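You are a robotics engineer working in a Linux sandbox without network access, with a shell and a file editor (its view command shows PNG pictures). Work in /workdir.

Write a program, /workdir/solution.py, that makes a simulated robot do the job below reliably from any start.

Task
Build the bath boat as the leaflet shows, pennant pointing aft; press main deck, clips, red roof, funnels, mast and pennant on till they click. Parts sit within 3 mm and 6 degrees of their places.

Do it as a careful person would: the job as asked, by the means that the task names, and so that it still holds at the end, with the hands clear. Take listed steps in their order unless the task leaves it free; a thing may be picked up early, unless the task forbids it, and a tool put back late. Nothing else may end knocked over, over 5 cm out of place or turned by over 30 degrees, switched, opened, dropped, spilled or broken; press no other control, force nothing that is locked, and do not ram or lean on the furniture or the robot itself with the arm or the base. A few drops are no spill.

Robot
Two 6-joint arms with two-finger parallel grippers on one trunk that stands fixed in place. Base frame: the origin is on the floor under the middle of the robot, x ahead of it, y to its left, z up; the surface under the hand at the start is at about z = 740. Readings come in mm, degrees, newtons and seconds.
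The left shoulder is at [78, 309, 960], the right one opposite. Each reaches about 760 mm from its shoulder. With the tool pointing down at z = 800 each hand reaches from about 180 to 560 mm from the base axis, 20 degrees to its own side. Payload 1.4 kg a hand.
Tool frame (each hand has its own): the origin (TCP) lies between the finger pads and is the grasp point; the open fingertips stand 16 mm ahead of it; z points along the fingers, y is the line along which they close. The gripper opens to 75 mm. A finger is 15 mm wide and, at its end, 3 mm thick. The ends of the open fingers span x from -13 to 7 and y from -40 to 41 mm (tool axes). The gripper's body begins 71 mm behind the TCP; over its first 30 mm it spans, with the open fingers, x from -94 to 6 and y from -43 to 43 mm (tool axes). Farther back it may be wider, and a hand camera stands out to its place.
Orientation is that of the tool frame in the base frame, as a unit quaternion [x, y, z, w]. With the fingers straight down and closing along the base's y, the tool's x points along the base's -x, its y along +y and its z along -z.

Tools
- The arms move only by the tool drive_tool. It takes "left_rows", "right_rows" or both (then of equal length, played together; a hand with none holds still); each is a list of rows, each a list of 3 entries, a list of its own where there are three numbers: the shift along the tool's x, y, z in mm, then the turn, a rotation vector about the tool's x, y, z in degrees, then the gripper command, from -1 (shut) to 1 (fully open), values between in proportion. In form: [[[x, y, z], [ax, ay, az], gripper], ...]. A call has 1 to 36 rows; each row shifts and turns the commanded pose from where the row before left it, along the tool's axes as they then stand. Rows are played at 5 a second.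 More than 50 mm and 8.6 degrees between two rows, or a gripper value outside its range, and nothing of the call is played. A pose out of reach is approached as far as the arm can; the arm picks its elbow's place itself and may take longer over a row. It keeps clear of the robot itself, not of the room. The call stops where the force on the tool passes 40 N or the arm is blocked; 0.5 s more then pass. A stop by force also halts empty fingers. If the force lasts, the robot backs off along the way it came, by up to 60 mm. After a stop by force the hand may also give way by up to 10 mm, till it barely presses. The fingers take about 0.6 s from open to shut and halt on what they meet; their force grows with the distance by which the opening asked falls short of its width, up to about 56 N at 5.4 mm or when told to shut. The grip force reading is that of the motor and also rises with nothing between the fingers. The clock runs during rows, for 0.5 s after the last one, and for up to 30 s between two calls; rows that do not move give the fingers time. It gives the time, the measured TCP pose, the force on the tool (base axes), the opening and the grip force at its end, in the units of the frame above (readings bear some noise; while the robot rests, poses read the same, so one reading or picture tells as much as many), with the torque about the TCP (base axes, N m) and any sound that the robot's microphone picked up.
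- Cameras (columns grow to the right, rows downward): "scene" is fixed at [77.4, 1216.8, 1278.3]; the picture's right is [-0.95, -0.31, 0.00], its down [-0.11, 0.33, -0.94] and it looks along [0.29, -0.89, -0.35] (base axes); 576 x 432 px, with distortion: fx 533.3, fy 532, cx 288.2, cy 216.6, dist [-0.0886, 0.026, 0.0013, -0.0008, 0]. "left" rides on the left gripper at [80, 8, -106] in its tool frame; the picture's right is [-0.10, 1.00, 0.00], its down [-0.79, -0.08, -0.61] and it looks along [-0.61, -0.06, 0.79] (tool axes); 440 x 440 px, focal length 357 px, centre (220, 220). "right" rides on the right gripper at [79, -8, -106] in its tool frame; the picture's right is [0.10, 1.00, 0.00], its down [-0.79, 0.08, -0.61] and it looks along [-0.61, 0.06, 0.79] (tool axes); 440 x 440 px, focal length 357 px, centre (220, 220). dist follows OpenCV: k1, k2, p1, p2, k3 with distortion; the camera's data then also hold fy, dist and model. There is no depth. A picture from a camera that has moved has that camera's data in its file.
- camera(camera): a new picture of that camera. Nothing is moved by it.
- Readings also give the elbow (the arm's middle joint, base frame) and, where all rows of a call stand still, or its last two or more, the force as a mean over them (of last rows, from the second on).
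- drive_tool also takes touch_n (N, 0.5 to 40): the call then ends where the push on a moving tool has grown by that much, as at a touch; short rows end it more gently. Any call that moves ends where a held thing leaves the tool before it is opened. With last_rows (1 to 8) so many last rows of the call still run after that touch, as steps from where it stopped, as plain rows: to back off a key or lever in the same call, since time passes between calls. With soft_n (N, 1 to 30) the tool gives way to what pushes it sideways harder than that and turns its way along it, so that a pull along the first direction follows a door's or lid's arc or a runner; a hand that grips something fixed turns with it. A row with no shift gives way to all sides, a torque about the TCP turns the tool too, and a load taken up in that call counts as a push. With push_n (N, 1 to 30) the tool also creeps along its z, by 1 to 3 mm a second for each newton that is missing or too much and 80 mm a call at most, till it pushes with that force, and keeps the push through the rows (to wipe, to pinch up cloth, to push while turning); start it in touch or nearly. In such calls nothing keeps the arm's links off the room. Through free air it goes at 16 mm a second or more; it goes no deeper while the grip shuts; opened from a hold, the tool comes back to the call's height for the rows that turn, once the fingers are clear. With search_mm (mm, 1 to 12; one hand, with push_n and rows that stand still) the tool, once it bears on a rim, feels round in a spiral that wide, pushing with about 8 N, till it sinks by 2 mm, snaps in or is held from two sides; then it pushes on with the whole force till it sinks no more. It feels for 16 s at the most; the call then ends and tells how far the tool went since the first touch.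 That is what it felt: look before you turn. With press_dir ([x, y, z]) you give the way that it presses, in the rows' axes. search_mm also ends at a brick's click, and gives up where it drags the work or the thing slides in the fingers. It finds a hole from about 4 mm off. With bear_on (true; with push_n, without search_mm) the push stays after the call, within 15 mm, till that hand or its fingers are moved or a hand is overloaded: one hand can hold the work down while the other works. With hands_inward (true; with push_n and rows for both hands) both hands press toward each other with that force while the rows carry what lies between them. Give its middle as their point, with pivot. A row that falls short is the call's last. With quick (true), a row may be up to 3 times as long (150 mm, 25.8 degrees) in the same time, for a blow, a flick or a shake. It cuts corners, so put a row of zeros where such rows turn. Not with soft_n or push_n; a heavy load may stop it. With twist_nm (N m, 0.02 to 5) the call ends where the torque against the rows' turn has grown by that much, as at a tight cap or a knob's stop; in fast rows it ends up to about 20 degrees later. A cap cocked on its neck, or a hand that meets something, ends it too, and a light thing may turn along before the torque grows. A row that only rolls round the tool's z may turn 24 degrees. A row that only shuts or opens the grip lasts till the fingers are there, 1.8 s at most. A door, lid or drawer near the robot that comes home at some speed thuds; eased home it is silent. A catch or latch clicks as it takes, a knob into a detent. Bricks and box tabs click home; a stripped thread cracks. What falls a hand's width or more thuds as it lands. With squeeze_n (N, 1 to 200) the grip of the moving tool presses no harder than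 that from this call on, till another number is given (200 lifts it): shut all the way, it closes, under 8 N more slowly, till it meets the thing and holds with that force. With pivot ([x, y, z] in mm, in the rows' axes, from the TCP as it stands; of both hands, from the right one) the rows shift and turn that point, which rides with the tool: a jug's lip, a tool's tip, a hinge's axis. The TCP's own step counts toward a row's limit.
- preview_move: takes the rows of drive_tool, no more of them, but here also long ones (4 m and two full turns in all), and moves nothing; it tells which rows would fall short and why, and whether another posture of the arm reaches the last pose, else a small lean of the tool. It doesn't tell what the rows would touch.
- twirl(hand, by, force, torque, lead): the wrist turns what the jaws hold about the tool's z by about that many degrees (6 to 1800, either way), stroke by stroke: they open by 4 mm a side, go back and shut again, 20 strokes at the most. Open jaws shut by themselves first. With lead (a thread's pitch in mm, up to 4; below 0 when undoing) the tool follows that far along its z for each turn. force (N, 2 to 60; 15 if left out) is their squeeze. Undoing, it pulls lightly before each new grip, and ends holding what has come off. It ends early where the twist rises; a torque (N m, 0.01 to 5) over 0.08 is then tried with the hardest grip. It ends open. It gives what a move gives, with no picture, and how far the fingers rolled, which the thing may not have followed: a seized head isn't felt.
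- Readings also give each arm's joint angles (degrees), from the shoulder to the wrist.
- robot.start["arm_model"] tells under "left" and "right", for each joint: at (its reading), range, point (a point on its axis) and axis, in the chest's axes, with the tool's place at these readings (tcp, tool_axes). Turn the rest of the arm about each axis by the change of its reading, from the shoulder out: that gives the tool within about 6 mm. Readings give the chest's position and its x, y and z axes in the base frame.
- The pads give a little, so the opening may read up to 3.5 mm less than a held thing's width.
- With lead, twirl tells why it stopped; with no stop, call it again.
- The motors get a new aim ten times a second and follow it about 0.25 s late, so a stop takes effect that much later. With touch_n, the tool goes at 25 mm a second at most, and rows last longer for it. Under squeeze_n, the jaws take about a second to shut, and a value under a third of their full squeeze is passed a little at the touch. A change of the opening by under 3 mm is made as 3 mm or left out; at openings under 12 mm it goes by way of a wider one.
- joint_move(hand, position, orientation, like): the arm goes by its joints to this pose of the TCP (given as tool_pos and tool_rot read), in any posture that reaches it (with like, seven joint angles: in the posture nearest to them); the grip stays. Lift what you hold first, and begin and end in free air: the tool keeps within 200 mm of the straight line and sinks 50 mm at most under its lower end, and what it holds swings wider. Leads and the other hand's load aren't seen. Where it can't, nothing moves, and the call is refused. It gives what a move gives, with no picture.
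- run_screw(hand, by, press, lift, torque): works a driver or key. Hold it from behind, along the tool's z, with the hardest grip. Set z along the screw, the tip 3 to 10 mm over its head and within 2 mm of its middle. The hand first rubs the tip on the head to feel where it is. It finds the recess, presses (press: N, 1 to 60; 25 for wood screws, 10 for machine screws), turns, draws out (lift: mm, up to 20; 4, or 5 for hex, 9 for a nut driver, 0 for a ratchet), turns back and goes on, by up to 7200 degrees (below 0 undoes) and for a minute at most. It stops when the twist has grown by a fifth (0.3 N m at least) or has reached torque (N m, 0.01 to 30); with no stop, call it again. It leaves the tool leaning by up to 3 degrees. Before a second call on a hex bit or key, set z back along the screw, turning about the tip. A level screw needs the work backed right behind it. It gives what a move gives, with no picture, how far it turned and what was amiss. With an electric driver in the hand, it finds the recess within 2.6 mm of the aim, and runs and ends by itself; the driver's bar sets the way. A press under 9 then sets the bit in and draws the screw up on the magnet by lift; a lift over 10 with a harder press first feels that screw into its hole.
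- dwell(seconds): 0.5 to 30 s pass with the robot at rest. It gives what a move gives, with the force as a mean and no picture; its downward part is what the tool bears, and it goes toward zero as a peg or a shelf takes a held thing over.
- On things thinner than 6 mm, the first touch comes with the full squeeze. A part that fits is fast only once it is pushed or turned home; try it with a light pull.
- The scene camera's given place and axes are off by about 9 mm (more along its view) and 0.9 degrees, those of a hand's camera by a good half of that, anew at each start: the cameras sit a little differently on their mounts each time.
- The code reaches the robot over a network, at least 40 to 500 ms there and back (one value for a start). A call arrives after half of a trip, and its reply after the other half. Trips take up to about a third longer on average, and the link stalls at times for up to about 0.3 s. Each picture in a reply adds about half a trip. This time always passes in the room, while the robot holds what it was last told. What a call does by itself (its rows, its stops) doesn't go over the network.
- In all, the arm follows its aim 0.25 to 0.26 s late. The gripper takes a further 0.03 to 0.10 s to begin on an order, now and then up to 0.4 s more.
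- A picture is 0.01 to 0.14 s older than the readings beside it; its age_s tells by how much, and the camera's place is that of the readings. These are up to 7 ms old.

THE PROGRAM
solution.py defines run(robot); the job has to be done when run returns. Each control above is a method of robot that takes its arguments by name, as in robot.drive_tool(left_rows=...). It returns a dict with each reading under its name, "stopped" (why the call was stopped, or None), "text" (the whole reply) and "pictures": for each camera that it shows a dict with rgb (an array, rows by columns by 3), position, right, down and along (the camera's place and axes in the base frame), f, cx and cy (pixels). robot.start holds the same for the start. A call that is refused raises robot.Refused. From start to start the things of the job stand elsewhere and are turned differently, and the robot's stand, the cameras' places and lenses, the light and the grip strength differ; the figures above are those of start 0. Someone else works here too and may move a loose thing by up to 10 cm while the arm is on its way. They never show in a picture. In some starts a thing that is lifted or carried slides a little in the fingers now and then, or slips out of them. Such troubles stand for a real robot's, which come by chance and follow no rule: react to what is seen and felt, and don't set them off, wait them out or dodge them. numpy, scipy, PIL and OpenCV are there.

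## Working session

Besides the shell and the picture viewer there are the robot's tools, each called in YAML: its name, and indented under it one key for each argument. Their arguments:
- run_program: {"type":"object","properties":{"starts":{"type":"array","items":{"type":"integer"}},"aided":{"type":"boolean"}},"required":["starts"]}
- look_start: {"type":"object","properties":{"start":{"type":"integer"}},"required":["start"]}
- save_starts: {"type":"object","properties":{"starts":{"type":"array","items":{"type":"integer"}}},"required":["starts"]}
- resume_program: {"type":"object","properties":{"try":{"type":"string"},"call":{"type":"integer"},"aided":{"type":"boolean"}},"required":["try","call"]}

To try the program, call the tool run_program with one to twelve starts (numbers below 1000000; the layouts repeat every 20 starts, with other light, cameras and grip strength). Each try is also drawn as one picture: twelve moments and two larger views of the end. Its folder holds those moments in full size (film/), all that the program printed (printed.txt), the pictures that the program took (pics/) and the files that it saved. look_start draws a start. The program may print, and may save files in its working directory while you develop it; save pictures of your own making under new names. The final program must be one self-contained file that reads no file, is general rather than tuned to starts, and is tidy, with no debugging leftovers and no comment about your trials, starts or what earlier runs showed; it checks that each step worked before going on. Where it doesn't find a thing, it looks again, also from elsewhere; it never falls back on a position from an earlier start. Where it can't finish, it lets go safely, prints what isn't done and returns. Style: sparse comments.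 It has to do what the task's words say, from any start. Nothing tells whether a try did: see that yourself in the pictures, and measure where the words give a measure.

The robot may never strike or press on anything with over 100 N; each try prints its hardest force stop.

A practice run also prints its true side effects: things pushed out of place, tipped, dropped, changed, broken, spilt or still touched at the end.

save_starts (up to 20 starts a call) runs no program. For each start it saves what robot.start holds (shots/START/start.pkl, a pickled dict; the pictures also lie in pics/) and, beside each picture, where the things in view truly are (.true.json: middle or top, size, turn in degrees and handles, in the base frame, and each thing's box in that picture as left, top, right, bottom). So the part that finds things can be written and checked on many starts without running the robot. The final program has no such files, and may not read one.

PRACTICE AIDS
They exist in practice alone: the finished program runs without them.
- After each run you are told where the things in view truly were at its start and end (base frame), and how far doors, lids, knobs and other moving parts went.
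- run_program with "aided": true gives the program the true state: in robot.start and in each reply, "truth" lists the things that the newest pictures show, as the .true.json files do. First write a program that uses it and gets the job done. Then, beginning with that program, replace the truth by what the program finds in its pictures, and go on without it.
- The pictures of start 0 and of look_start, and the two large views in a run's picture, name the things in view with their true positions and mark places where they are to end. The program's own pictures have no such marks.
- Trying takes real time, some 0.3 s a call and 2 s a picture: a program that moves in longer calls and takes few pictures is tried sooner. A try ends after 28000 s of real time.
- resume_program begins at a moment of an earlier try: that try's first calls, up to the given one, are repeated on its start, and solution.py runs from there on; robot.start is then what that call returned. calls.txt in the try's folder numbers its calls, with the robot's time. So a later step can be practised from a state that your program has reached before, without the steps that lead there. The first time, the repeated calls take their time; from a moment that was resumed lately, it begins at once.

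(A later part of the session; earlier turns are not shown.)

```bash
cd /workdir; sed -n 1,420p src/job.py
```

```text
from plan import *

OPEN, SHUT = 1.0, -1.0
BERTH = at(355, 45, TABLE, -90)
SPRING = 0.11  # mm per newton by which an arm yields unseen by its readings
SURVEY = {'right': [(450, -330), (600, -330), (600, -190), (450, -190)],
          'left': [(450, 430), (600, 420), (600, 290), (450, 290), (520, 80)]}
FARTHER = [(380, -80), (560, -60), (680, -250), (520, -450), (330, -420), (300, -230),
           (620, 120), (680, 350), (540, 540), (340, 500), (310, 300), (380, 120)]


class Mishap(Exception):
    pass


def grip_for(opening):
    return float(np.clip(opening / 37.5 - 1, SHUT, OPEN))


def camera_pose(picture):
    axes = np.c_[picture['right'], picture['down'], picture['along']]
    return pose(Rotation.from_matrix(axes).as_matrix(), picture['position'])


def gap_between(A, B):
    """Distance of two poses, with a degree counted as two millimetres."""
    return norm(untwist(inv(A) @ B) * [1, 1, 1, 2, 2, 2])


class Arms:
    """Moving the hands and looking with them."""

    def __init__(self, robot):
        self.robot, self.world = robot, World()
        self.hands = list(self.world.hands.values())
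        self.grips = {hand: OPEN for hand in self.hands}
        self.aims, self.clicked, self.steadying, self.grasp = {}, False, None, None
        self.note(robot.start)
        for hand in self.hands:
            hand.mount = hand.given_mount = inv(hand.read) @ camera_pose(robot.start['pictures'][hand.side])

    def note(self, reply):
        self.reply = reply
        for hand in self.hands:
            R = Rotation.from_quat(reply[hand.side + '_tool_rot']).as_matrix()
            self.world.note(hand, pose(R, reply[hand.side + '_tool_pos']))
            hand.opening = reply[hand.side + '_opening']

    def load(self, hand):
        return next((thing for thing in self.world.things if thing.parent is hand), None)

    def other(self, hand):
        return self.hands[hand is self.hands[0]]

    def call(self, control, **arguments):
        try:
            reply = getattr(self.robot, control)(**arguments)
        except self.robot.Refused as refusal:
            raise Mishap(f'refused: {refusal}')
        heard = reply.get('heard', '')
        if 'snap' in heard or 'pop' in heard:
            self.clicked = heard.rfind('snap') > heard.rfind('pop')
        return reply

    def play(self, hand, aims, grip=None, step=40, rest=0, touching=False):
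        """Move through aims in straight lines, then stand still for some rows.

        In free air a move starts from the reading; after a touch it starts from where the arm was aimed."""
        grip = self.grips[hand] = self.grips[hand] if grip is None else grip
        rows, here = [], self.aims.pop(hand, hand.read)
        for aim in aims:
            move = untwist(inv(here) @ aim)
            n = int(max(norm(move[:3]) / step, norm(move[3:]) / 8)) + 1
            shift = move[:3] / n
            for _ in range(n):
                rows.append([shift.tolist(), (move[3:] / n).tolist(), grip])
                shift = shift @ twist(move / n)[:3, :3]
            here = aim
        rows += [[[0, 0, 0], [0, 0, 0], grip]] * max(rest, not rows)
        for k in range(0, len(rows), 36):
            self.note(self.call('drive_tool', **{hand.side + '_rows': rows[k:k + 36]}))
            if self.load(hand) and hand.opening < 0.45 * self.grasp.reading - 0.5:
                self.lose(self.load(hand), 'slipped out of the fingers')
            if self.reply['stopped']:
                return False
        if touching:
            self.aims[hand] = here
        return True

    def drive(self, hand, path=(), *arguments, **options):
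        return self.play(hand, [hand.reading_for(T) for T in path], *arguments, **options)

    def lose(self, thing, why):
        self.world.put(thing, TABLE_TOP, at(*thing.pose[:2, 3], TRAY, yaw_of(thing.pose)), LOOSE)
        thing.trust, thing.placed = 0.0, False
        raise Mishap(f'the {thing.kind} {why}')

    def push(self, hand):
        return self.reply.get(hand.side + '_mean force', self.reply[hand.side + '_contact_force'])[2]

    def settle(self, hand, target, point=FINGERTIP, tolerance=0.6):
        """Put right the last millimetres of a move; a hand that meets something on the way backs off."""
        for _ in range(5):
            miss = apply(target, point) - apply(hand.pose, point)
            if self.push(hand) > 8:
                break
            if norm(untwist(inv(hand.pose) @ target)[3:]) > 1.0:
                self.drive(hand, [target])
            elif norm(miss * [1, 1, 0.4]) > tolerance:
                self.drive(hand, [pose(p=0.7 * miss) @ hand.pose])
            else:
                break
        if self.push(hand) > 8 or gap_between(hand.pose, target) > 8:
            self.drive(hand, [raised(hand.pose, 30)], step=10)
            raise Mishap(f'the {hand.side} hand is held up')

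    def unsteady(self):
        hand, self.steadying = self.steadying, None
        if hand:
            self.drive(hand, [raised(hand.pose, 45)], step=12)

    def travel(self, hand, goal):
        if hand is self.steadying:
            self.unsteady()
        load = self.load(hand)
        for _ in range(3):
            path = route(self.world, hand, goal, load)
            if not load and self.grips[hand] < OPEN and path[0][2, 3] > hand.pose[2, 3] + 20:
                self.drive(hand, path[:2])
                path = route(self.world, hand, goal)
            self.drive(hand, path, None if load else OPEN, 35 if load else 45)
            if gap_between(hand.pose, goal) < 15:
                return
            self.drive(hand, rest=4)
        raise Mishap(f'the {hand.side} arm does not get to its goal')

    def hover(self, hand, T):
        """Go to where the hand is above a pose, and above all that stands round it."""
        self.travel(hand, above(hand, raised(T, 35), ceiling(self.world, [T]), self.load(hand)))

    def park(self, hand):
        spot = np.array([300, 1.25 * BASES[hand.side][1], 930])
        if norm(hand.pose[:3, 3] - spot) > 25:
            self.travel(hand, pose(facing(0, 5), spot))

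    def picture(self, hand):
        picture = self.call('camera', camera=hand.side)['pictures'][hand.side]
        self.world.note(hand, camera_pose(picture) @ inv(hand.given_mount))
        return picture['rgb']

    def look(self, hand, suspects=()):
        """Update the world from a picture; one that lacks expected things is taken again."""
        for _ in range(2):
            view = View(self.world, hand, self.picture(hand))
            view.follow_all(suspects)
            if not any(thing.trust and thing.parent is TABLE_TOP for thing in view.missed):
                break
        view.rate()
        view.search()
        return view

    def calibrate(self, hand):
        self.drive(hand, sweep(hand.side, hand.pose, pose(facing(0, -10), (300, BASES[hand.side][1], 900))))
        shots = []
        for grip in (SHUT, 0.0, OPEN):
            self.drive(hand, grip=grip, rest=1)
            shots.append((Picture(self.picture(hand)), hand.opening))
        hand.mount, score = find_mount(hand.given_mount, shots)
        return score

    def peer(self, hand, spot, distance=270, turn=0, suspects=()):
        """Look at a spot, if the hand is free and can: the things seen."""
        T = None if self.load(hand) else viewpoint(self.world, hand, np.r_[spot, TRAY][:3], distance, turn)
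        if T is None:
            return {}
        self.park(self.other(hand))
        self.travel(hand, T)
        return self.look(hand, suspects).seen

    def nearest(self, spot):
        return min(self.hands, key=lambda hand: (bool(self.load(hand)), norm(BASES[hand.side][:2] - spot[:2])))

    def find(self, thing):
        """Look for a lost thing round the place where it was last, then over the whole table."""
        x, y = thing.centre[:2] if thing.parent else (500, 0)
        near = [(x + dx, y + dy) for dx, dy in ((0, 0), (0, 80), (0, -80), (80, 0), (-80, 0))]
        rest = sorted(SURVEY['left'] + SURVEY['right'] + FARTHER, key=lambda spot: np.hypot(spot[0] - x, spot[1] - y))
        for spot in near + rest:
            if not thing.trust:
                self.peer(self.nearest(spot), spot)
        if not thing.trust:
            raise Mishap(f'the {thing.kind} is not to be seen')

    def watch(self, hand, thing, tolerance=18):
        """Look, and make sure that a thing is still where it was."""
        before = thing.pose
        view = self.look(hand, [thing] * (thing is not self.world.hull))
        if thing not in view.seen and thing.parent is TABLE_TOP:
            thing.trust = 0.0
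        if thing not in view.seen or gap_between(before, thing.pose) > tolerance:
            raise Mishap(f'the {thing.kind} is not where it was')
        return view


class Builder(Arms):
    """The steps of the job."""

    def __init__(self, robot):
        super().__init__(robot)
        self.named, self.failed = {'hull': self.world.hull}, []

    def place_for(self, step):
        return self.named[step.base].pose @ at(*step.place)

    def grip(self, thing, grasp):
        hand = grasp.hand

        def tool(lift):
            return raised(thing.pose @ grasp.hold, lift)

        self.park(self.other(hand))
        self.hover(hand, tool(0))
        self.watch(hand, thing)
        if hand.pose[2, 3] > tool(65)[2, 3]:
            self.drive(hand, [tool(45)], grip_for(grasp.opening), step=25)
            self.watch(hand, thing, 10)
        self.drive(hand, [tool(25)], grip_for(grasp.opening), step=20, rest=1)
        self.drive(hand, [tool(0)], step=12)
        self.look(hand, [thing] * (thing is not self.world.hull))
        if thing.trust and gap_between(hand.pose, tool(0)) < 12:
            self.settle(hand, tool(0), tolerance=1.0)
            self.drive(hand, grip=SHUT, rest=4)
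        if not -4.5 < hand.opening - grasp.width < 2:
            self.let_go(hand, grasp)
            raise Mishap(f'the fingers missed the {thing.kind}')
        grasp.reading = hand.opening

    def let_go(self, hand, grasp):
        self.drive(hand, grip=grip_for(grasp.opening), rest=3, touching=True)
        self.drive(hand, [raised(hand.pose, 45)], step=15)

    def choose(self, thing, goal, spins=(0,), pressing=False):
        free = [hand for hand in self.hands if not self.load(hand)]
        grasp = plan_grasp(self.world, free, thing, GRIPS[thing.kind], goal, spins, pressing, self.failed)
        if grasp is None:
            self.peer(self.nearest(thing.centre), thing.centre, 210, 20 * (-1) ** len(self.failed), [thing])
            raise Mishap(f'there is no way to grip the {thing.kind}')
        self.failed.append(grasp)
        return grasp

    def berth(self):
        """Draw the hull to where both hands can work on it, unless it is there."""
        world, hull = self.world, self.world.hull
        self.find(hull)
        off = untwist(inv(BERTH) @ hull.pose)
        if norm(off[:2] / [45, 28]) < 1 and abs(off[5]) < 10:
            return
        self.unsteady()
        grasp = self.choose(hull, BERTH)
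        hand = grasp.hand
        self.grip(hull, grasp)
        held = inv(hull.pose) @ hand.pose
        self.drive(hand, [raised(T @ held, 1) for T in (hull.pose, BERTH)], step=15, rest=1)
        T = hand.pose @ inv(held)
        world.put(hull, TABLE_TOP, at(*T[:2, 3], TABLE, yaw_of(T)), (5, 5, 0.3, 0.2, 0.2, 3))
        self.let_go(hand, grasp)
        self.hover(hand, hull.pose @ held)
        self.watch(hand, hull)
        if gap_between(BERTH, hull.pose) > 25:
            raise Mishap('the hull is not at its berth')

    def bear_on(self, hand, thing, point, R, depth):
        """Bring the shut fingertips down on a point of the boat: the pose at which they touch."""
        def tool(lift):
            return raised(pose(R, apply(thing.pose, point) - R @ FINGER_END), lift)

        self.hover(hand, tool(0))
        self.watch(hand, self.world.hull)
        self.drive(hand, [tool(10)], SHUT, step=15, rest=2)
        self.watch(hand, self.world.hull)
        self.settle(hand, tool(5), tolerance=0.9)
        self.drive(hand, [tool(-depth)], step=4, rest=2, touching=True)
        return tool(0)

    def steady(self, hand):
        """Hold the bow down, so that pressing on the stern's forks does not tip the boat."""
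        if hand is not self.steadying:
            self.bear_on(hand, self.named['deck'], (65, 0, 4.3), facing(0, 5), 8)
            self.steadying = hand

    def make_room(self, hand, step):
        (self.steady if step.kind == 'clip' else self.park)(self.other(hand))

    def fetch(self, thing, step):
        world = self.world
        self.find(thing)
        if thing.kind == 'wheel':
            thing.local = max((thing.local @ pose(rot('y', a)) for a in range(0, 360, 60)), key=lambda T: T[2, 2])
        spins = (0,) if step.kind in SYMMETRY or 'sailor' in step.kind else (0, 30, -30, 60, -60)
        grasp = self.choose(thing, self.place_for(step), spins, step.clicks)
        hand = grasp.hand
        self.grip(thing, grasp)
        if thing.kind == 'wheel' and not thing.handled:
            world.stands = apply(at(*thing.pose[:3, 3], yaw_of(thing.pose)), CRADLE.skin)
        local, point = inv(hand.pose) @ thing.pose, apply(grasp.hold, FINGERTIP)
        R = Rotation.align_vectors([[0, 1, 0]], [local[:3, :3] @ grasp.hold[:3, 1]])[0].as_matrix() @ local[:3, :3]
        world.put(thing, hand, hand.pose @ pose(R, apply(local, point) * [1, 0, 1] - R @ point),
                  (0.5, 0.3, 0.5, 0.8, 1.0, 0.8), hand.pose @ at(*FINGERTIP))
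        self.grasp, thing.placed, thing.handled = grasp, False, True
        self.drive(hand, [raised(hand.pose, 30)], step=12)
        self.look(hand)

    def set_down(self, thing):
        hand, spot = thing.parent, free_spot(self.world, thing)
        self.park(self.other(hand))
        self.hover(hand, spot @ inv(thing.local))
        self.look(hand)
        T = spot @ inv(thing.local)
        self.drive(hand, [raised(T, 10)], step=15)
        self.drive(hand, [raised(T, -2.5)], step=3, rest=1, touching=True)
        self.world.put(thing, TABLE_TOP, spot, (3, 3, 0.5, 0.5, 0.5, 3))
        self.let_go(hand, self.grasp)

    def insert(self, thing, step):
        """Feel for the seat with light touches, press the part home if it clicks, and let go of it."""
        world, hand, spin = self.world, thing.parent, at(yaw=self.grasp.spin)

        def tool(lift):
            return raised(self.place_for(step) @ spin, lift) @ inv(thing.local)

        def height():
            return thing.pose[2, 3] - self.place_for(step)[2, 3]

        def check():
            if thing not in self.watch(hand, world.hull).seen or margin(hand, tool(0)) < 2:
                self.set_down(thing)
                raise Mishap(f'the {step.name} is not held as it should be')

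        def lean_on(seated):
            self.drive(hand, [raised(seated, -3)], step=4, rest=2, touching=True)
            self.look(hand)
            return seated

        def centre():
            """Slide a clip along its slot to the middle, where it can click."""
            for tries_left in (2, 1, 0):
                self.settle(hand, tool(2.6), thing.local[:3, 3], 0.7)
                seated = lean_on(raised(hand.pose, -height()))
                if self.clicked or not tries_left or abs((inv(self.place_for(step)) @ thing.pose)[1, 3]) < 0.95:
                    return seated
                self.drive(hand, [raised(seated, 2.6)], step=3, rest=1)

        self.make_room(hand, step)
        self.hover(hand, tool(step.depth))
        check()
        if height() > step.depth + 40:
            self.drive(hand, [tool(step.depth + 20)], step=20)
            check()
        # The wheel has end play, so a clip goes down outboard of it.
        aside = pose(p=world.hull.pose[:3, 1] * 2.5 * np.sign(step.place[1]) * (step.kind == 'clip'))
        probe, lags = max(step.depth - 6, -3), []
        self.drive(hand, [aside @ tool(step.depth + 4.5)], step=10)
        self.clicked = False
        for _ in range(14):
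            check()
            shift = aside @ pose(p=next_try(thing.pose[:3, 3] - (hand.pose @ hand.mount)[:3, 3], lags))
            self.settle(hand, shift @ tool(step.depth + 2.2), thing.local[:3, 3], 0.5)
            seated, idle = raised(hand.pose, -height()), self.push(hand)
            self.drive(hand, [raised(seated, probe)], step=3, rest=2, touching=True)
            lags.append(step.depth - height() - SPRING * (self.push(hand) - idle))
            if self.clicked or lags[-1] > 3:
                seated = centre() if step.kind == 'clip' and not self.clicked else lean_on(seated)
                if self.clicked or height() < min(step.depth - 2, 4.5 if step.clicks else 2.5):
                    break
            self.drive(hand, [shift @ tool(step.depth + 7)], step=5)
        else:
            self.set_down(thing)
            raise Mishap(f'the {step.name} does not go in')
        if step.clicks:
            self.press(hand, seated, self.place_for(step)[:3, 3], 6.5 if step.kind in SHOULDERED else 3.2)
        self.play(hand, [raised(hand.read, SPRING * self.push(hand) - 0.7)], step=5, rest=1, touching=True)
        world.put(thing, self.named[step.base], self.place_for(step) @ spin, (0.7, 0.7, 1, 0.7, 0.7, 1))
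        thing.placed = True
        world.doubt(world.hull, (1.5, 1.5, 0, 0, 0, 1))
        self.let_go(hand, self.grasp)
        self.hover(hand, seated)

    def press(self, hand, seated, point, slide):
        """Push harder and harder till it clicks or slides, aiming so that the soft wrist keeps its place."""
        def tip():
            return apply(hand.read, FINGERTIP) + SPRING * self.push(hand) * UP

        read, first, sideways = hand.reading_for(seated), tip(), np.zeros(3)
        point = apply(read @ inv(seated), point)
        for force in range(10, 54, 4):
            if self.clicked or self.push(hand) > 33 or tip()[2] < first[2] - slide:
                break
            sideways = np.clip(sideways + [0.22, 0.22, 0] * (first - tip()), -2, 2)
            aims = [straining(hand.side, read, point, force, share, sideways) for share in (0.7, 0.35, 0)]
            aim = next((T for T in aims if posture(hand.side, T)[2] > 1), aims[-1])
            if not self.play(hand, [aim], step=4, rest=2, touching=True):
                break

    def tamp(self, thing, step):
        """Press on the top of a part that slid in the fingers before it clicked."""
        top = thing.shape.V[:, 2].max()
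        spots = [(np.array([x, y / 2, top]), 0, AROUND) for (x, y, _), _, _ in GRIPS[thing.kind][:3]]
        hands = [self.grasp.hand] if step.kind == 'clip' else self.hands
        way = plan_grasp(self.world, hands, thing, spots, thing.pose, pressing=True)
        if way is None:
            raise Mishap(f'there is no way to press on the {step.name}')
        hand = way.hand
        self.make_room(hand, step)
        T = self.bear_on(hand, thing, apply(way.hold, FINGER_END), (thing.pose @ way.hold)[:3, :3], 3)
        self.press(hand, T, apply(T, FINGER_END), 4)
        self.drive(hand, [raised(T, 3), raised(T, 40)], step=8)
        self.world.doubt(thing, (0.5, 0.5, 1, 0.7, 0.7, 1))
        self.world.doubt(self.world.hull, (1.5, 1.5, 0, 0, 0, 1))
        self.hover(hand, T)
        return hand
```

```bash
cd /workdir; sed -n 420,507p src/job.py; cat src/parts.py
```

```text
        return hand

    def sits(self, thing, step, slack=1.0):
        T = inv(self.place_for(step)) @ thing.pose
        turn = wrap(yaw_of(T), SYMMETRY.get(step.kind, 1))
        tilt = np.degrees(abs(T[2, 1])) if step.kind == 'wheel' else tilt_of(T)
        return max(norm(apply(T, thing.shape.centre) - thing.shape.centre) / 2.8, np.hypot(turn, tilt) / 5) < slack

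    def inspect(self, thing, step, hand, slack=1.0):
        """Whether a part sits at its place; where the first picture leaves doubt, it is seen from other sides."""
        sightings = thing in self.look(hand, [thing]).seen
        for looker, turn in (hand, 0), (self.other(hand), 0), (hand, 35), (self.other(hand), -35):
            if sightings > 2 or sightings and self.sits(thing, step, slack):
                break
            sightings += thing in self.peer(looker, thing.centre, 200, turn, [thing])
        if not sightings:
            self.lose(thing, 'is not on the boat')
        return self.sits(thing, step, slack)

    def fit_part(self, step):
        self.berth()
        spare = [thing for thing in self.world.things if thing.kind == step.kind and thing not in self.named.values()]
        thing = max(spare, key=lambda thing: (isinstance(thing.parent, (Hand, Thing)), thing.trust))
        if not isinstance(thing.parent, Hand):
            self.fetch(thing, step)
        hand = thing.parent
        self.insert(thing, step)
        if step.clicks and not self.clicked and self.inspect(thing, step, hand, 2):
            hand = self.tamp(thing, step)
        if step.clicks and self.clicked:
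            self.look(hand)
        elif not self.inspect(thing, step, hand, 1 if len(self.failed) < 3 else 1.4) or step.clicks:
            raise Mishap(f'the {step.name} is not home')
        self.named[step.name] = thing

    def persist(self, action, *arguments):
        self.failed = []
        for _ in range(7):
            try:
                action(*arguments)
                return True
            except (Mishap, np.linalg.LinAlgError) as mishap:
                print('Trouble:', mishap)
                self.unsteady()
        return False

    def survey(self):
        for side, spots in SURVEY.items():
            for spot in spots:
                self.peer(self.world.hands[side], spot)

    def clear_hands(self):
        for hand in self.hands:
            if self.load(hand):
                self.set_down(self.load(hand))
            self.park(hand)

    def review(self):
        """Look the boat over; a loose part that has left its place counts as not fitted."""
        loose = [step for step in STEPS if step.kind in LOOSE_ON_TOP and step.name in self.named]
        seen = {}
        for hand in self.hands:
            seen.update(self.peer(hand, self.world.hull.centre + 30 * UP, 240))
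        for step in loose:
            thing = self.named.pop(step.name)
            if thing in seen and self.sits(thing, step) or self.inspect(thing, step, self.nearest(thing.centre)):
                self.named[step.name] = thing

    def assemble(self):
        for _ in range(3):
            if not all(step.name in self.named or self.persist(self.fit_part, step) for step in STEPS):
                break
            self.persist(self.review)
            if len(self.named) > len(STEPS):
                break
        self.persist(self.clear_hands)
        undone = [step.name for step in STEPS if step.name not in self.named]
        print('Not fitted: ' + ', '.join(undone) if undone else 'The boat is built.')

    def build(self):
        for hand in self.hands:
            self.persist(self.calibrate, hand)
        self.persist(self.survey)
        self.assemble()


def run(robot):
    Builder(robot).build()
from vis import *

TABLE, TRAY = 740.0, 744.6
LYING = pose(rot('x', 90))


def boat_outline(*starboard):
    half = np.array(starboard, float) * [1, -1]
    return np.vstack([half, half[::-1] * [1, -1]])


def inset(outline, by):
    n = unit(np.roll(outline, -1, 0) - outline)[:, ::-1] * [-1, 1]
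    m = np.roll(n, 1, 0)
    return outline + by * (n + m) / (1 + (n * m).sum(1))[:, None]


def hull_shape():
    rim = boat_outline((-99.9, 55), (53.9, 55), (99, 44), (129, 25), (141, 8))
    walls = [(5.9, 0), (0, 33.8), (0, 44), (2.4, 44), (2.4, 33), (2.8, 32.5), (8.2, 5)]
    solids = [loft([level(inset(rim, by), z) for by, z in walls], ['red'] + ['white'] * 3 + ['red'] * 3)]
    for x, length, width in ((-53.8, 55.2, 43.2), (33, 71, 37.5)):
        solids.append(loft([level(rectangle(length - by, width - by, x), z)
                            for by, z in ((0, 5), (0, 11.8), (5.4, 11.8), (5.4, 5))], 'red', closed=True))
    for y in (40, -40):
        for aft, fore, top in ((-141.8, -132.8, 41.7), (-132.8, -123, 25.5), (-123, -99.9, 41.7)):
            solids.append(box(fore - aft, 10, 16.3, top, 'red', (aft + fore) / 2, y))
    return Shape(*solids)


def deck_shape():
    edge = boat_outline((-116.8, 50.8), (32.9, 50.8), (76.8, 40.1), (105.4, 21.9), (116.1, 6.7))
    rings = [lathe([(14.4, 4.3), (14.4, 9.2), (11.8, 9.2), (11.8, 4.3)], 'tan', x, y, closed=True)
             for x, y in ((-98.2, 28.4), (-98.2, -28.4), (65, 0))]
    pegs = [lathe([(r, 4.3), (r, top)], 'tan', x, y, sides=16)
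            for x, y, r, top in ((33, 28, 4.8, 15.4), (33, -28, 4.8, 15.4), (98, 0, 3.3, 14.5))]
    return Shape(loft([level(edge, 0), level(edge, 4.3)], 'tan'),
                 box(68.2, 41.2, 4.3, 19.7, 'tan', -32, bevel=1.3), *rings, *pegs)


def wheel_shape():
    return Shape(*[lathe([(21.9, z), (21.9, z + 3.2)], 'yellow', place=LYING, sides=32) for z in (-33, 29.8)],
                 *[box(3, 41.8, -29.8, 29.8, 'yellow', place=LYING @ at(yaw=a)) for a in (0, 60, 120)],
                 lathe([(4, -46.8), (4, 46.8)], 'steel', place=LYING, sides=12))


def sailor_shape(colour):
    return Shape(lathe([(10.5, 0), (11.1, 16.3), (10.2, 23), (6, 27.1)], colour),
                 lathe([(6, 27.1), (8.5, 32.3), (7.9, 39.5)], 'skin'),
                 lathe([(9.6, 39.5), (9.6, 42.1), (6, 44.8)], 'white'))


def house_shape(length, width, height, sill, lintel, side_panes, end_panes):
    """Panes are given as their width and the places of their middles."""
    return Shape(box(length, width, 0, height, 'white', bevel=0.5),
                 *[box(side_panes[0], width + 0.2, sill, lintel, 'glass', x=x) for x in side_panes[1]],
                 *[box(length + 0.2, end_panes[0], sill, lintel, 'glass', y=y) for y in end_panes[1]])


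def stack(colour, *steps):
    bottoms = [0] + [top for _, top in steps]
    return [lathe([(r, z), (r, top)], colour) for (r, top), z in zip(steps, bottoms)]


SHAPES = {
    'hull': hull_shape(),
    'deck': deck_shape(),
    'wheel': wheel_shape(),
    'motor': Shape(box(48, 36, 0, 22.6, 'green', bevel=3), lathe([(11.5, 22.6), (11.5, 23.4)], 'white')),
    'ballast': Shape(box(61.4, 30.1, 0, 19.7, 'steel', bevel=1.5)),
    'clip': Shape(box(25.4, 11.9, 7.3, 17, 'black', bevel=1.2), box(7.8, 9.4, 0, 7.3, 'black')),
    'cabin': house_shape(76.6, 48.7, 30.9, 9.4, 22.6, (9.9, np.arange(-2, 3) * 13.75), (14.4, (-10.2, 10.2))),
    'sun deck': Shape(box(83.4, 55.6, 0, 12.2, 'blue', bevel=1), box(27, 27, 12.2, 21.5, 'blue', 20.2, bevel=0.6),
                      lathe([(6.7, 12.2), (6.7, 24.3)], 'blue', -21.8)),
    'life ring': Shape(lathe([(13.8, 0), (16.3, 2.5), (16.3, 6.7), (13.8, 9.2), (10.2, 9.2), (7.7, 6.7),
                              (7.7, 2.5), (10.2, 0)], 'orange', closed=True)),
    'wheelhouse': house_shape(35.5, 35.5, 27, 9.2, 18.3, *[(9.8, (-6.9, 6.9))] * 2),
    'roof': Shape(box(42.3, 42.3, 0, 12, 'red', bevel=0.5)),
    'orange sailor': sailor_shape('orange'),
    'green sailor': sailor_shape('green'),
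    'blue sailor': sailor_shape('blue'),
    'mast': Shape(*stack('brown', (7.8, 12.4), (5.8, 69.8), (3.2, 82.4))),
    'funnel': Shape(lathe([(10, 0), (10, 36), (10, 46), (10, 56)], ['yellow', 'red', 'yellow', 'yellow']),
                    lathe([(5.5, 56), (5.5, 65.4)], 'yellow')),
    'pennant': Shape(lathe([(7, 0), (7, 18.1), (5.1, 20.3)], 'pink'),
                     loft([level([[-6, 2.5], [-6, 19.2], [-33, 11.3]], z) for z in (-1.5, 1.5)], 'pink', place=LYING)),
    'crown': Shape(lathe([(12.3, 0), (12.3, 13.4), (6, 13.4), (6, 0)], 'black', closed=True)),
}

CRADLE = Shape(*[box(24, 12, -30, 12, 'tray', 0, y) for y in (40, -40)])

# Turns about the upright axis that leave a part looking the same; the parts not listed are round.
SYMMETRY = {'hull': 360, 'deck': 360, 'sun deck': 360, 'pennant': 360, 'wheelhouse': 90, 'roof': 90,
            'wheel': 180, 'motor': 180, 'ballast': 180, 'clip': 180, 'cabin': 180}
LOOSE_ON_TOP = ('life ring', 'orange sailor', 'green sailor', 'blue sailor', 'crown')
SHOULDERED = ('deck', 'mast')  # held just above a shoulder, so that sliding fingers still press
STAND_HEIGHT = {'hull': TABLE, 'wheel': 774.4, 'clip': 747.0}

# The leaflet's steps: name, kind, what carries it, its place there, how deep it engages, whether it clicks.
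Step = namedtuple('Step', 'name kind base place depth clicks')
STEPS = [Step(*step) for step in (
    ('motor', 'motor', 'hull', (-53.8, 0, 5), 7, False),
    ('ballast', 'ballast', 'hull', (33, 0, 5), 7, False),
    ('deck', 'deck', 'hull', (20.8, 0, 34.8), 9, True),
    ('wheel', 'wheel', 'hull', (-127.9, 0, 29.6), 17, False),
    ('port clip', 'clip', 'hull', (-127.9, 40, 34.5), 8.5, True),
    ('starboard clip', 'clip', 'hull', (-127.9, -40, 34.5), 8.5, True),
    ('cabin', 'cabin', 'deck', (-32, 0, 4.3), 16, False),
    ('sun deck', 'sun deck', 'cabin', (0, 0, 24.8), 6.2, False),
    ('life ring', 'life ring', 'sun deck', (-21.8, 0, 12.2), 12, False),
    ('wheelhouse', 'wheelhouse', 'sun deck', (20.2, 0, 12.2), 9.5, False),
    ('roof', 'roof', 'wheelhouse', (0, 0, 20.8), 6.2, True),
    ('orange sailor', 'orange sailor', 'deck', (65, 0, 4.3), 4.9, False),
    ('green sailor', 'green sailor', 'deck', (-98.2, 28.4, 4.3), 4.9, False),
    ('blue sailor', 'blue sailor', 'deck', (-98.2, -28.4, 4.3), 4.9, False),
    ('mast', 'mast', 'deck', (98, 0, 4.3), 10, True),
    ('port funnel', 'funnel', 'deck', (33, 28, 4.3), 11, True),
    ('starboard funnel', 'funnel', 'deck', (33, -28, 4.3), 11, True),
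    ('pennant', 'pennant', 'mast', (0, 0, 69.8), 12.5, True),
    ('port crown', 'crown', 'port funnel', (0, 0, 56), 9.5, False),
    ('starboard crown', 'crown', 'starboard funnel', (0, 0, 56), 9.5, False),
)]

# Ways to hold a part: where the fingertips go, the width there, and the headings of the hand in the part's frame.
ALONG, ACROSS, AROUND = (90, -90), (0, 180), tuple(range(-180, 180, 15))
GRIPS = {
    'hull': [((-98.6, 0, 33), 8, ALONG), ((-98.7, 0, 40.3), 2.4, ALONG),
             *[((x, y, 40.3), 2.4, ACROSS) for x in (0, -45) for y in (53.8, -53.8)]],
    'motor': [((0, 0, 10), 47.6, ALONG), ((0, 0, 10), 35.6, ACROSS)],
    'ballast': [((0, 0, 10), 61.4, ALONG), ((0, 0, 10), 30.1, ACROSS)],
    'deck': [((-32, 0, 8), 67.6, ALONG), ((-12, 0, 8), 40.8, ACROSS)],
    'wheel': [((0, 0, 10), 3, ALONG)],
    'clip': [((0, y, z), 25.4, ALONG) for z, y in ((10, 0), (10, 3.5), (10, -3.5), (12.5, 5), (12.5, -5))],
    'cabin': [((0, 0, 13), 48.7, ACROSS)],
    'sun deck': [((20, 0, 15), 26.6, ALONG), ((0, 0, 4), 55.3, ACROSS)],
    'life ring': [((0, 0, 2.8), 32.6, AROUND)],
    'wheelhouse': [((0, 0, 12), 35.5, ALONG + ACROSS)],
    'roof': [((0, 0, 3.5), 42.3, ALONG + ACROSS)],
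    'mast': [((0, 0, z), 11.6, AROUND) for z in (15.5, 32, 48)],
    'funnel': [((0, 0, z), 20, AROUND) for z in (24, 38)],
    'pennant': [((0, 0, 4), 14, (0, 15, -15, 180, 165, -165))],
    'crown': [((0, 0, 3), 24.8, AROUND)],
    **{colour + ' sailor': [((0, 0, 9), 22, AROUND)] for colour in ('orange', 'green', 'blue')},
}

FINGERTIP, FINGER_END = np.array([0.5, 0.0, 16.0]), np.array([3.2, 0.0, 16.0])
# Sections of a finger in the tool frame: z, near x, far x, inner y, outer y.
FINGER = np.array([[-66, 8.8, -92, 3.0, 22.0], [-53, 8.8, -92, 2.8, 22.0], [-46, 8.8, -68, 2.6, 19.5],
                   [-36, 8.8, -49, 2.0, 15.2], [-24, 8.8, -39.4, 1.5, 10.2], [-12, 8.3, -28.4, 0.7, 6.1],
                   [-2, 8.4, -19.7, 0.1, 4.3], [6, 8.3, -12.7, -0.1, 3.0], [13, 8.0, -5.3, -0.2, 2.0],
                   [16, 5.1, -2.7, 0.1, 1.8]])


def gripper_shape(opening):
    fingers = [loft([level(np.array([[far, inner], [near, inner], [near, outer], [far, outer]])[::s] * [1, s]
                           + [0, s * opening / 2], z) for z, near, far, inner, outer in FINGER], 'finger')
               for s in (1, -1)]
    return Shape(*fingers, box(104, 150, -100, -64, 'finger', -42))
```

```bash
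cd /workdir; cat src/world.py
```

```text
from kin import *

# Doubts of an arm's readings: joint offsets, shift of its base, sag, place of the fingers, play of the joints.
ARM_DOUBT = np.r_[0.6, 1.0, 1.0, 2.5, 1.5, 2.0, 8.0, 3.0, 3.0, 0.7, 0.7, 1.2, 1.5, [1.0] * 3, [0.4] * 3, [0.13] * 6]
LOOSE = (30, 30, 0.5, 0.4, 0.4, 30)
SLIP, JOLT, ASKEW = (3, 0.3, 3, 1.5, 8, 1.5), (4, 4, 1, 1, 1, 2), (4, 4, 3, 5, 5, 6)
GOOD_FIT, FIRST_FIT, SURE_FIT = 0.38, 0.5, 0.72


def spread(T, sigma, frame=None):
    """Covariance, in the frame T, of moves along the base's axes or along those of another frame."""
    B = adjoint(inv(T) @ (pose(p=T[:3, 3]) if frame is None else frame))
    return B * np.square(sigma) @ B.T


class Frame:
    pose = np.eye(4)

    def lever(self, size):
        return np.zeros((6, size))


TABLE_TOP = Frame()


class Thing:
    def __init__(self, kind, key, first):
        self.kind, self.key, self.slot = kind, key, slice(first, first + 6)
        self.shape = SHAPES[kind]
        self.parent, self.local = None, np.eye(4)
        self.placed, self.handled, self.trust = False, False, 0.0
        self.least_share = 0.3 if self.shape.radius > 100 else 0.6

    @property
    def pose(self):
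        return self.parent.pose @ self.local

    @property
    def centre(self):
        return apply(self.pose, self.shape.centre)

    def lever(self, size):
        """How the pose, in its own frame, follows the estimated quantities."""
        M = adjoint(inv(self.local)) @ self.parent.lever(size)
        M[:, self.slot] += np.eye(6)
        return M

    def adjust(self, step):
        self.local = self.local @ twist(step[self.slot])

    def rests_on(self, other):
        return self is other or isinstance(self.parent, Thing) and self.parent.rests_on(other)

    def meets(self, shape, T):
        between = inv(self.pose) @ T
        return any((np.abs(apply(place, a.skin[::5]) - b.centre) < np.ptp(b.V, axis=0) / 2).all(1).mean() > 0.04
                   for a, b, place in ((shape, self.shape, between), (self.shape, shape, inv(between))))


class Hand:
    """Where a hand truly is: its reading, put right by the estimated errors of its arm."""

    def __init__(self, side, first):
        self.side, self.slot = side, slice(first, first + len(ARM_DOUBT))
        self.errors = np.zeros(len(ARM_DOUBT))
        self.read = self.pose = self.mount = self.given_mount = np.eye(4)
        self.opening = 75.0
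        self.warmth = np.zeros(1)

    def loads(self, T):
        axes, points, _ = posture(self.side, T)
        return axes, points, (np.cross(apply(T, [-40, 0, -110]) - points, -UP) * axes).sum(1)[1:5] / 300

    def truly(self, T):
        axes, points, load = self.loads(T)
        e = self.errors
        T = bent(T, axes, points, e[:6] + e[19:] + np.r_[0, load * e[9:13], 0])
        return pose(p=e[6:9]) @ T @ twist(e[13:19])

    def reading_for(self, T):
        read = T
        for _ in range(4):
            read = read @ twist(untwist(inv(self.truly(read)) @ T))
        return read

    def lever(self, size):
        axes, points, load = self.loads(self.read)
        R = self.read[:3, :3]
        J = np.c_[np.radians(np.cross(axes, self.read[:3, 3] - points)) @ R, axes @ R].T
        M = np.zeros((6, size))
        M[:, self.slot] = np.hstack([J, np.r_[R.T, np.zeros((3, 3))], J[:, 1:5] * load, np.eye(6), J])
        return M

    def adjust(self, step):
        self.errors = self.errors + step[self.slot]
        self.pose = self.truly(self.read)


class World:
    """Kalman filter over the errors of both arms and the poses of all parts."""

    def __init__(self):
        n = len(ARM_DOUBT)
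        self.hands = {'left': Hand('left', 0), 'right': Hand('right', n)}
        kinds = ['hull'] + [step.kind for step in STEPS]
        self.things = [Thing(kind, f'{kind} {i}', 2 * n + 6 * i) for i, kind in enumerate(kinds)]
        self.hull, self.stands = self.things[0], np.zeros((0, 3))
        self.size = 2 * n + 6 * len(kinds)
        self.cov = np.diag(np.r_[ARM_DOUBT, ARM_DOUBT, np.zeros(6 * len(kinds))] ** 2)

    def known(self):
        return [thing for thing in self.things if thing.parent]

    def boat(self):
        return [thing for thing in self.known() if thing.rests_on(self.hull)]

    def note(self, hand, read):
        """Take a new reading; the farther the arm went, the less is known of its play."""
        moved = norm(untwist(inv(hand.read) @ read) * [1, 1, 1, 4, 4, 4])
        if moved > 0.4:
            keep, play = np.exp(-moved / 12), np.arange(hand.slot.stop - 6, hand.slot.stop)
            hand.errors[-6:] *= keep
            self.cov[play] *= keep
            self.cov[:, play] *= keep
            drift = (0.015 * ARM_DOUBT[:-6]) ** 2 * min(moved, 300) / 100
            self.cov[hand.slot, hand.slot] += np.diag(np.r_[drift, (1 - keep ** 2) * ARM_DOUBT[-6:] ** 2])
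        hand.read, hand.pose = read, hand.truly(read)

    def doubt(self, thing, sigma, frame=None):
        self.cov[thing.slot, thing.slot] += spread(thing.pose, sigma, frame)

    def put(self, thing, parent, T, sigma, frame=None):
        thing.parent, thing.local = parent, inv(parent.pose) @ T
        self.cov[thing.slot], self.cov[:, thing.slot] = 0, 0
        self.doubt(thing, sigma, frame)

    def relative(self, thing, other):
        """Pose of a thing as seen from a hand or another thing, its lever and its covariance."""
        T = inv(other.pose) @ thing.pose
        M = thing.lever(self.size) - adjoint(inv(T)) @ other.lever(self.size)
        return T, M, M @ self.cov @ M.T + 1e-6 * np.eye(6)

    def fuse(self, thing, hand, seen, H):
        for _ in range(2):
            T, M, S = self.relative(thing, hand)
            step = self.cov @ M.T @ np.linalg.solve(S, untwist(inv(T) @ seen))
            for item in self.known() + list(self.hands.values()):
                item.adjust(step)
        gain = M @ self.cov
        self.cov = self.cov - gain.T @ np.linalg.solve(np.eye(6) + H @ S, H) @ gain
        self.cov = (self.cov + self.cov.T) / 2


class Fit:
    def __init__(self, T, H=None, score=0.0, points=0, strain=0.0, extent=1.0):
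        self.T, self.H, self.score, self.points, self.strain = T, H, score, points, strain
        self.good = score > GOOD_FIT and strain < 40
        self.merit = score * np.exp(-0.005 * strain) * np.sqrt(extent)


class View:
    """One picture of a hand's camera, and the fitting of parts to it."""

    def __init__(self, world, hand, rgb):
        if len(hand.warmth) < 20000:
            hand.warmth = np.r_[hand.warmth, warmth_of(rgb)]
        self.world, self.hand, self.picture = world, hand, Picture(rgb, np.median(hand.warmth))
        self.gripper = gripper_shape(hand.opening), inv(hand.mount)
        self.seen, self.missed = {}, set()

    def from_base(self):
        return inv(self.hand.pose @ self.hand.mount)

    def scene(self):
        C = self.from_base()
        return {'gripper': self.gripper, **{t.key: (t.shape, C @ t.pose) for t in self.world.known()}}

    def edges(self, group, T, scene):
        """The visible edge points of things that move as one, in the frame of the first, which is at T."""
        places = [inv(group[0].pose) @ thing.pose for thing in group] if group[1:] else [np.eye(4)]
        scene = {**scene, **{thing.key: (thing.shape, T @ place) for thing, place in zip(group, places)}}
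        step = np.clip(group[0].shape.radius * FOCAL / max(T[2, 3], 50) / 25, 2.0, 5.0)
        tables = [visible_edges(thing.key, scene, self.from_base()[:3, 2], step) for thing in group]
        for s, place in zip(tables, places):
            s['P'] = apply(place, s['P'])
        return {key: np.concatenate([s[key] for s in tables]) for key in tables[0]}

    def starts(self, s, T, S):
        """Poses to fit from: the best places on a grid over the directions in which the prior is widest."""
        s = pick(s, slice(None, None, len(s['P']) // 130 + 1))
        uv = project(apply(T, s['P']))
        axes = np.linalg.cholesky(S).T
        moves = np.array([project(apply(T @ twist(0.01 * v), s['P'])) - uv for v in axes]) / 0.01
        across = (moves * s['n']).sum(2)
        ways = np.linalg.svd(across)[0].T
        spreads = np.percentile(np.abs(ways @ across), 92, axis=1)
        grids = [np.arange(-n, n + 1) * step / max(spread, 0.1)
                 for spread, step, most in zip(spreads, (2.5, 2.5, 5), (16, 16, 2))
                 for n in [int(min(2.5 * spread / step, most))]]
        steps = np.stack(np.meshgrid(*grids), -1).reshape(-1, 3)
        steps = steps[norm(steps) < 3]
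        score = self.picture.agreement(s, uv[:, None] + np.einsum('gk,knd->ngd', steps @ ways[:3], moves, optimize=True))
        score *= np.exp(-0.025 * norm(steps) ** 2)
        found, least = [], 0.8 * score.max()
        while len(found) < 3 and score.max() > least:
            best = steps[score.argmax()]
            found.append(T @ twist(best @ ways[:3] @ axes))
            score[norm((steps - best) * spreads[:3]) < 6] = 0
        return found, max(min(spreads[0], 2.5), spreads[3])

    def refine(self, group, T, prior, S, scene, reaches, expected):
        stiffness, s, laid = np.linalg.inv(S), None, T
        for reach in reaches:
            if s is None or np.abs(project(apply(T, s['P'])) - project(apply(laid, s['P']))).max() > 3:
                s, laid = self.edges(group, T, scene), T
                if len(s['P']) < 12:
                    return Fit(T)
            offset, strength = self.picture.match(s, project(apply(T, s['P'])), reach)
            H, g = edge_terms(s, T, offset, edge_weight(offset, strength, reach), group[0].kind not in SYMMETRY)
            T = T @ twist(np.linalg.solve(H + stiffness, g + stiffness @ untwist(inv(T) @ prior)))
        weight = np.where(s['inner'] == s['outer'], 0.5, 1.0)
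        score = np.average(strength * np.exp(-0.5 * (offset / 1.1) ** 2), weights=weight)
        error = untwist(inv(prior) @ T)
        return Fit(T, H, score, len(offset), error @ stiffness @ error, min(len(offset) / expected, 1))

    def fit(self, group, prior, S, scene, near=False):
        """The pose near a prior one (camera frame, covariance S) at which the edges match best."""
        s = self.edges(group, prior, scene)
        if len(s['P']) < 12:
            return Fit(prior)
        starts, slack = ([], 2) if near else self.starts(s, prior, S)
        reaches = [r for r in (9, 6, 4) if r < 2.5 * slack] + [3, 2, 2]
        fits = [self.refine(group, T, prior, S, scene, reaches, len(s['P'])) for T in starts or [prior]]
        best = max(fits, key=lambda fit: fit.merit)
        if 0.3 < best.score < SURE_FIT:
            fits.append(self.refine(group, best.T, prior, S, scene, (12, 9, 9, 6, 4, 3, 2, 2), len(s['P'])))
        return max(fits, key=lambda fit: fit.merit)

    def follow(self, thing, jolts=(), riders=(), near=False):
        """Fit a thing where it is expected; with jolts (covariances), also try whether it has been shifted."""
        T, _, S = self.world.relative(thing, self.hand)
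        group, prior, scene = [thing, *riders], inv(self.hand.mount) @ T, self.scene()
        fit, shifted = self.fit(group, prior, S, scene, near), 0
        for jolt, doubtful in zip(jolts if fit.points else (), (0.8, 0.5)):
            other = self.fit(group, prior, S + jolt, scene) if fit.merit < doubtful else fit
            if other.good and other.merit > 1.1 * fit.merit and other.points > 25:
                fit, shifted = other, jolt
        if fit.good or thing.parent is self.hand and fit.score > 0.25 and fit.strain < 12:
            loose = thing.parent is TABLE_TOP and thing is not self.world.hull
            blur = 0.4 if riders else 12 * max(SURE_FIT - fit.score, 0) * loose
            H = np.linalg.solve(np.eye(6) + fit.H * np.repeat([blur, blur / 2], 3) ** 2, fit.H)
            self.world.cov[thing.slot, thing.slot] += shifted
            self.world.fuse(thing, self.hand, self.hand.mount @ fit.T, H)
            self.seen[thing] = fit
            self.missed.discard(thing)
        elif thing not in self.seen and fit.points > 25:
            if riders and fit.points > 150 or self.share(thing, prior, scene) > thing.least_share:
                self.missed.add(thing)
        return fit

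    def share(self, thing, T, scene):
        """The part of a thing that lies in the picture and is not hidden."""
        X = apply(T, thing.shape.skin[::len(thing.shape.skin) // 60])
        uv = project(X)
        depth = cast(uv, {key: item for key, item in scene.items() if key != thing.key})[0]
        return (in_frame(uv) & (depth > X[:, 2] - 2)).mean()

    def showing(self, things):
        """Those of the things that lie in the picture, the largest first."""
        def size(thing):
            T = self.from_base() @ thing.pose
            uv = np.clip(project(apply(T, thing.shape.V)), 0, SIDE)
            return np.ptp(uv, axis=0).prod() * (apply(T, thing.shape.centre)[2] > 20 - 0.5 * thing.shape.radius)

        return sorted((thing for thing in things if size(thing) > 400), key=size, reverse=True)

    def follow_boat(self, suspects):
        world, hull = self.world, self.world.hull
        riders = [t for t in world.boat() if t.placed and t not in suspects and t.kind != 'wheel']
        world.doubt(hull, (0.3, 0.3, 0, 0, 0, 0.2))
        T, _, S = world.relative(hull, self.hand)
        here = self.fit([hull, *riders], inv(self.hand.mount) @ T, S, self.scene())
        if here.merit < 0.65 and (here.points > 100 or not hull.trust):
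            guess, there = self.relocate([hull, *riders])
            if there.score > max(FIRST_FIT, 1.2 * here.score) and there.points > max(100, here.points / 2):
                if self.adopt(hull, guess, there, riders):
                    return
        self.follow(hull, [spread(hull.pose, JOLT)], self.showing(riders))

    def follow_all(self, suspects=()):
        """Fit all known things: first the load, then the boat as a whole, then the rest."""
        world, hull, grip = self.world, self.world.hull, self.hand.pose @ at(*FINGERTIP)
        for thing in world.things:
            if thing.parent is self.hand:
                world.doubt(thing, np.multiply(SLIP, 0.08), grip)
                self.follow(thing, [spread(thing.pose, np.multiply(SLIP, k), grip) for k in (1, 2.5)])
        if hull.parent and (self.showing([hull]) or not hull.trust):
            self.follow_boat(suspects)
        for thing in self.showing(world.known()):
            if thing.parent is TABLE_TOP and thing is not hull:
                world.doubt(thing, (0.15, 0.15, 0, 0, 0, 12 / thing.shape.radius))
            elif not (thing.rests_on(hull) and hull in self.seen and world.boat()[1:]):
                continue
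            if thing.kind == 'wheel':
                world.doubt(thing, (0, 0, 0, 0, 6, 0), thing.pose)
            self.follow(thing, [spread(thing.pose, np.multiply(ASKEW, k)) for k in (1, 2) if thing in suspects])

    def rate(self):
        """Trust a thing as far as it fits; one that is missed twice is forgotten."""
        for thing in self.world.known():
            if thing in self.seen:
                score = self.seen[thing].score
                thing.trust = max((thing.trust + score) / 2, thing.trust - 0.04) if thing.trust else score
            elif thing in self.missed and thing.parent is TABLE_TOP:
                if not thing.trust and thing is not self.world.hull:
                    thing.parent = None
                thing.trust = 0.0

    def relocate(self, group):
        """Look for the boat, with all that is on it, round its last place: a guess, and the fit from it."""
        C, hull, scene = self.from_base(), group[0], self.scene()
        points = np.vstack([apply(thing.pose, thing.shape.skin[::9]) for thing in group])
        X = apply(C, points)
        depth, _, colour, _ = cast(project(X), {thing.key: scene[thing.key] for thing in group})
        use = (np.abs(depth - X[:, 2]) < 2) & (colour != COLOURS.index('tan'))
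        local, colour = apply(inv(hull.pose), points[use]), colour[use]
        hidden = [item for key, item in scene.items() if key not in [thing.key for thing in group]]
        like = self.picture.like - self.picture.like.mean((1, 2), keepdims=True) - 0.3
        like *= 1 - np.max([silhouette(*item) for item in hidden], 0)
        options = []
        for dx, dy, turn in product(range(-120, 121, 8), range(-120, 121, 8), (-8, 0, 8)):
            T = pose(p=(dx, dy, 0)) @ hull.pose @ at(yaw=turn)
            uv = project(apply(C @ T, local))
            inside = in_frame(uv)
            x, y = uv[inside].astype(int).T
            options.append((like[colour[inside], y, x].sum(), T))
        guesses = []
        for score, T in sorted(options, key=lambda option: -option[0])[:60]:
            if score > 0 and len(guesses) < 3 and all(norm((T - other)[:3, 3]) > 20 for other in guesses):
                guesses.append(T)
        fits = [(T, self.fit(group, C @ T, spread(T, (6, 6, 1.5, 0.7, 0.7, 4)), scene)) for T in guesses]
        return max(fits, key=lambda option: option[1].score, default=(None, Fit(None)))

    def adopt(self, thing, guess, fit, riders=()):
        """Take a thing to rest where a fit puts it, at the height and tilt of the guess, if the picture bears it out."""
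        world, T = self.world, inv(self.from_base()) @ fit.T
        before = thing.parent, thing.local, world.cov.copy()
        centre = apply(guess, thing.shape.centre)
        spot = self.on_plane(project(apply(fit.T, thing.shape.centre)), centre[2])
        world.put(thing, TABLE_TOP, at(*spot, yaw_of(T @ inv(guess))) @ at(*-centre) @ guess, LOOSE)
        if thing.kind == 'wheel':
            world.doubt(thing, (0, 0, 0, 0, 10, 0), thing.pose)
        if self.follow(thing, riders=self.showing(riders), near=True).good:
            thing.trust = fit.score
            return True
        thing.parent, thing.local, world.cov = before
        return False

    def on_plane(self, uv, z):
        C = self.hand.pose @ self.hand.mount
        ray = C[:3, :3] @ rays(np.asarray(uv, float))
        return C[:3, 3] + ray * (z - C[2, 3]) / min(ray[2], -0.05)

    def guesses(self, thing, rests, free):
        """Poses on the table at which the thing would fill a patch of its colour, best first."""
        shape, C = thing.shape, self.from_base()
        like = cv2.resize(self.picture.like[shape.colours[0]], None, fx=0.5, fy=0.5, interpolation=cv2.INTER_AREA) * free
        _, _, stats, middles = cv2.connectedComponentsWithStats((like > 0.5).astype(np.uint8))
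        like, free = (np.pad(a, 110).astype(np.float32) for a in (like, free))
        found = []
        for patch, (area, middle) in enumerate(zip(stats[1:, 4], middles[1:] * 2 + 0.5)):
            for rest, turns in rests if area > 12 else ():
                centre = apply(rest, shape.centre)
                spot = self.on_plane(middle, centre[2])
                across = shape.radius * FOCAL / 2 / apply(C, spot)[2]
                for yaw in turns if reachable(spot, shape) and across > 6 and 0.08 < area / across ** 2 < 8 else ():
                    T = at(*spot, yaw) @ at(*-centre) @ rest
                    mask = silhouette(shape, C @ T, shape.colours[0], 2)
                    x, y, w, h = cv2.boundingRect(mask)
                    inside = np.pad(mask[y:y + h, x:x + w], 3)
                    around = cv2.dilate(inside, np.ones((7, 7), np.uint8)) - inside
                    m = int(min(0.5 * across + 2, 100))
                    window = np.s_[y + 107 - m:y + 113 + h + m, x + 107 - m:x + 113 + w + m]
                    hit, shown, spill = (cv2.matchTemplate(a[window], b.astype(np.float32), cv2.TM_CCORR)
                                         for a, b in ((like, inside), (free, inside), (like, around)))
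                    score = hit / (np.maximum(shown, 0.5 * inside.sum()) + spill + 0.3 * np.maximum(area - hit, 1))
                    dy, dx = np.unravel_index(score.argmax(), score.shape)
                    moved = self.on_plane(middle + 2 * np.array([dx - m, dy - m]), centre[2])
                    found.append((score.max(), patch, pose(p=moved - spot) @ T))
        best = []
        for score, patch, T in sorted(found, key=lambda f: -f[0]):
            rivals = [other for origin, other in best if origin == patch]
            if score > 0.4 and len(rivals) < 4 and all(np.abs(untwist(inv(T) @ other)).max() > 25 for other in rivals):
                best.append((patch, T))
        return [T for _, T in best[:20]]

    def search(self):
        """Look for lost and doubtful things anywhere in the picture; where two claim one spot, the better fit wins."""
        world, C, claims = self.world, self.from_base(), []
        things = [t for t in world.things if t.trust < SURE_FIT and t.parent in (None, TABLE_TOP)
                  and not (t is world.hull and (t.trust or world.boat()[1:]))]
        scene = {key: item for key, item in self.scene().items() if key not in [thing.key for thing in things]}
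        free = 1 - np.max([silhouette(*item, shrink=2) for item in scene.values()], 0)
        for thing in {thing.kind: thing for thing in things}.values():
            for guess in self.guesses(thing, upright(thing.kind), free):
                fit = self.fit([thing], C @ guess, spread(guess, (5, 5, 3, 1.5, 1.5, 7)), scene)
                if fit.score > FIRST_FIT and fit.points >= 40 and self.share(thing, fit.T, scene) > thing.least_share:
                    claims.append((thing.kind, guess, fit))
        for kind, guess, fit in sorted(claims, key=lambda claim: -claim[2].score):
            T = inv(self.from_base()) @ fit.T
            clash = [thing for thing in world.known() if thing.trust and thing.meets(SHAPES[kind], T)]
            thing = min((t for t in things if t.kind == kind),
                        key=lambda t: (t not in clash, t.trust, norm((t.pose - T)[:3, 3]) if t.parent else 150))
            weaker = all(t in things and t.trust < fit.score - 0.08 for t in clash + [thing])
            cradle = (norm(world.stands - apply(T, thing.shape.centre)) < 10).any()
            if weaker and not cradle and reachable(T[:3, 3], thing.shape) and self.adopt(thing, guess, fit):
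                for other in set(clash) - {thing}:
                    other.parent, other.trust = None, 0.0
                    self.seen.pop(other, None)


def reachable(spot, shape):
    return spot[0] > 150 and np.hypot(spot[0] - 60, abs(spot[1]) - 300) < 630 + shape.radius / 2


def upright(kind):
    period = SYMMETRY.get(kind, 0)
    turns = -90 + wrap(np.arange(0, max(period, 1), 10), max(period, 1))
    T = at(z=STAND_HEIGHT.get(kind, TRAY))
    return [(T @ pose(rot('y', roll)), turns) for roll in ((-20, 0, 20) if kind == 'wheel' else (0,))]


def find_mount(mount, pictures):
    """The camera's place on the hand, from the outline of the fingers at several openings."""
    T, stiffness = inv(mount), np.diag(np.array([6, 6, 6, 0.6, 0.6, 0.6]) ** -2.0)
    camera = adjoint(inv(mount))
    stiffness = camera.T @ stiffness @ camera
    for reach in (30, 24, 18, 12, 8, 6, 4, 3, 2, 2):
        H, g, scores = stiffness, stiffness @ untwist(inv(T) @ inv(mount)), []
        for picture, opening in pictures:
            s = visible_edges('gripper', {'gripper': (gripper_shape(opening), T)}, np.zeros(3))
            s = pick(s, s['outline'] & (s['sharp'][:, 2] > -40))
            offset, strength = picture.match(s, project(apply(T, s['P'])), reach)
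            terms = edge_terms(s, T, offset, edge_weight(offset, strength, reach))
            H, g = H + terms[0], g + terms[1]
            scores.append((strength * np.exp(-0.5 * offset ** 2)).mean())
        T = T @ twist(np.linalg.solve(H, g))
    return inv(T), np.mean(scores)
```

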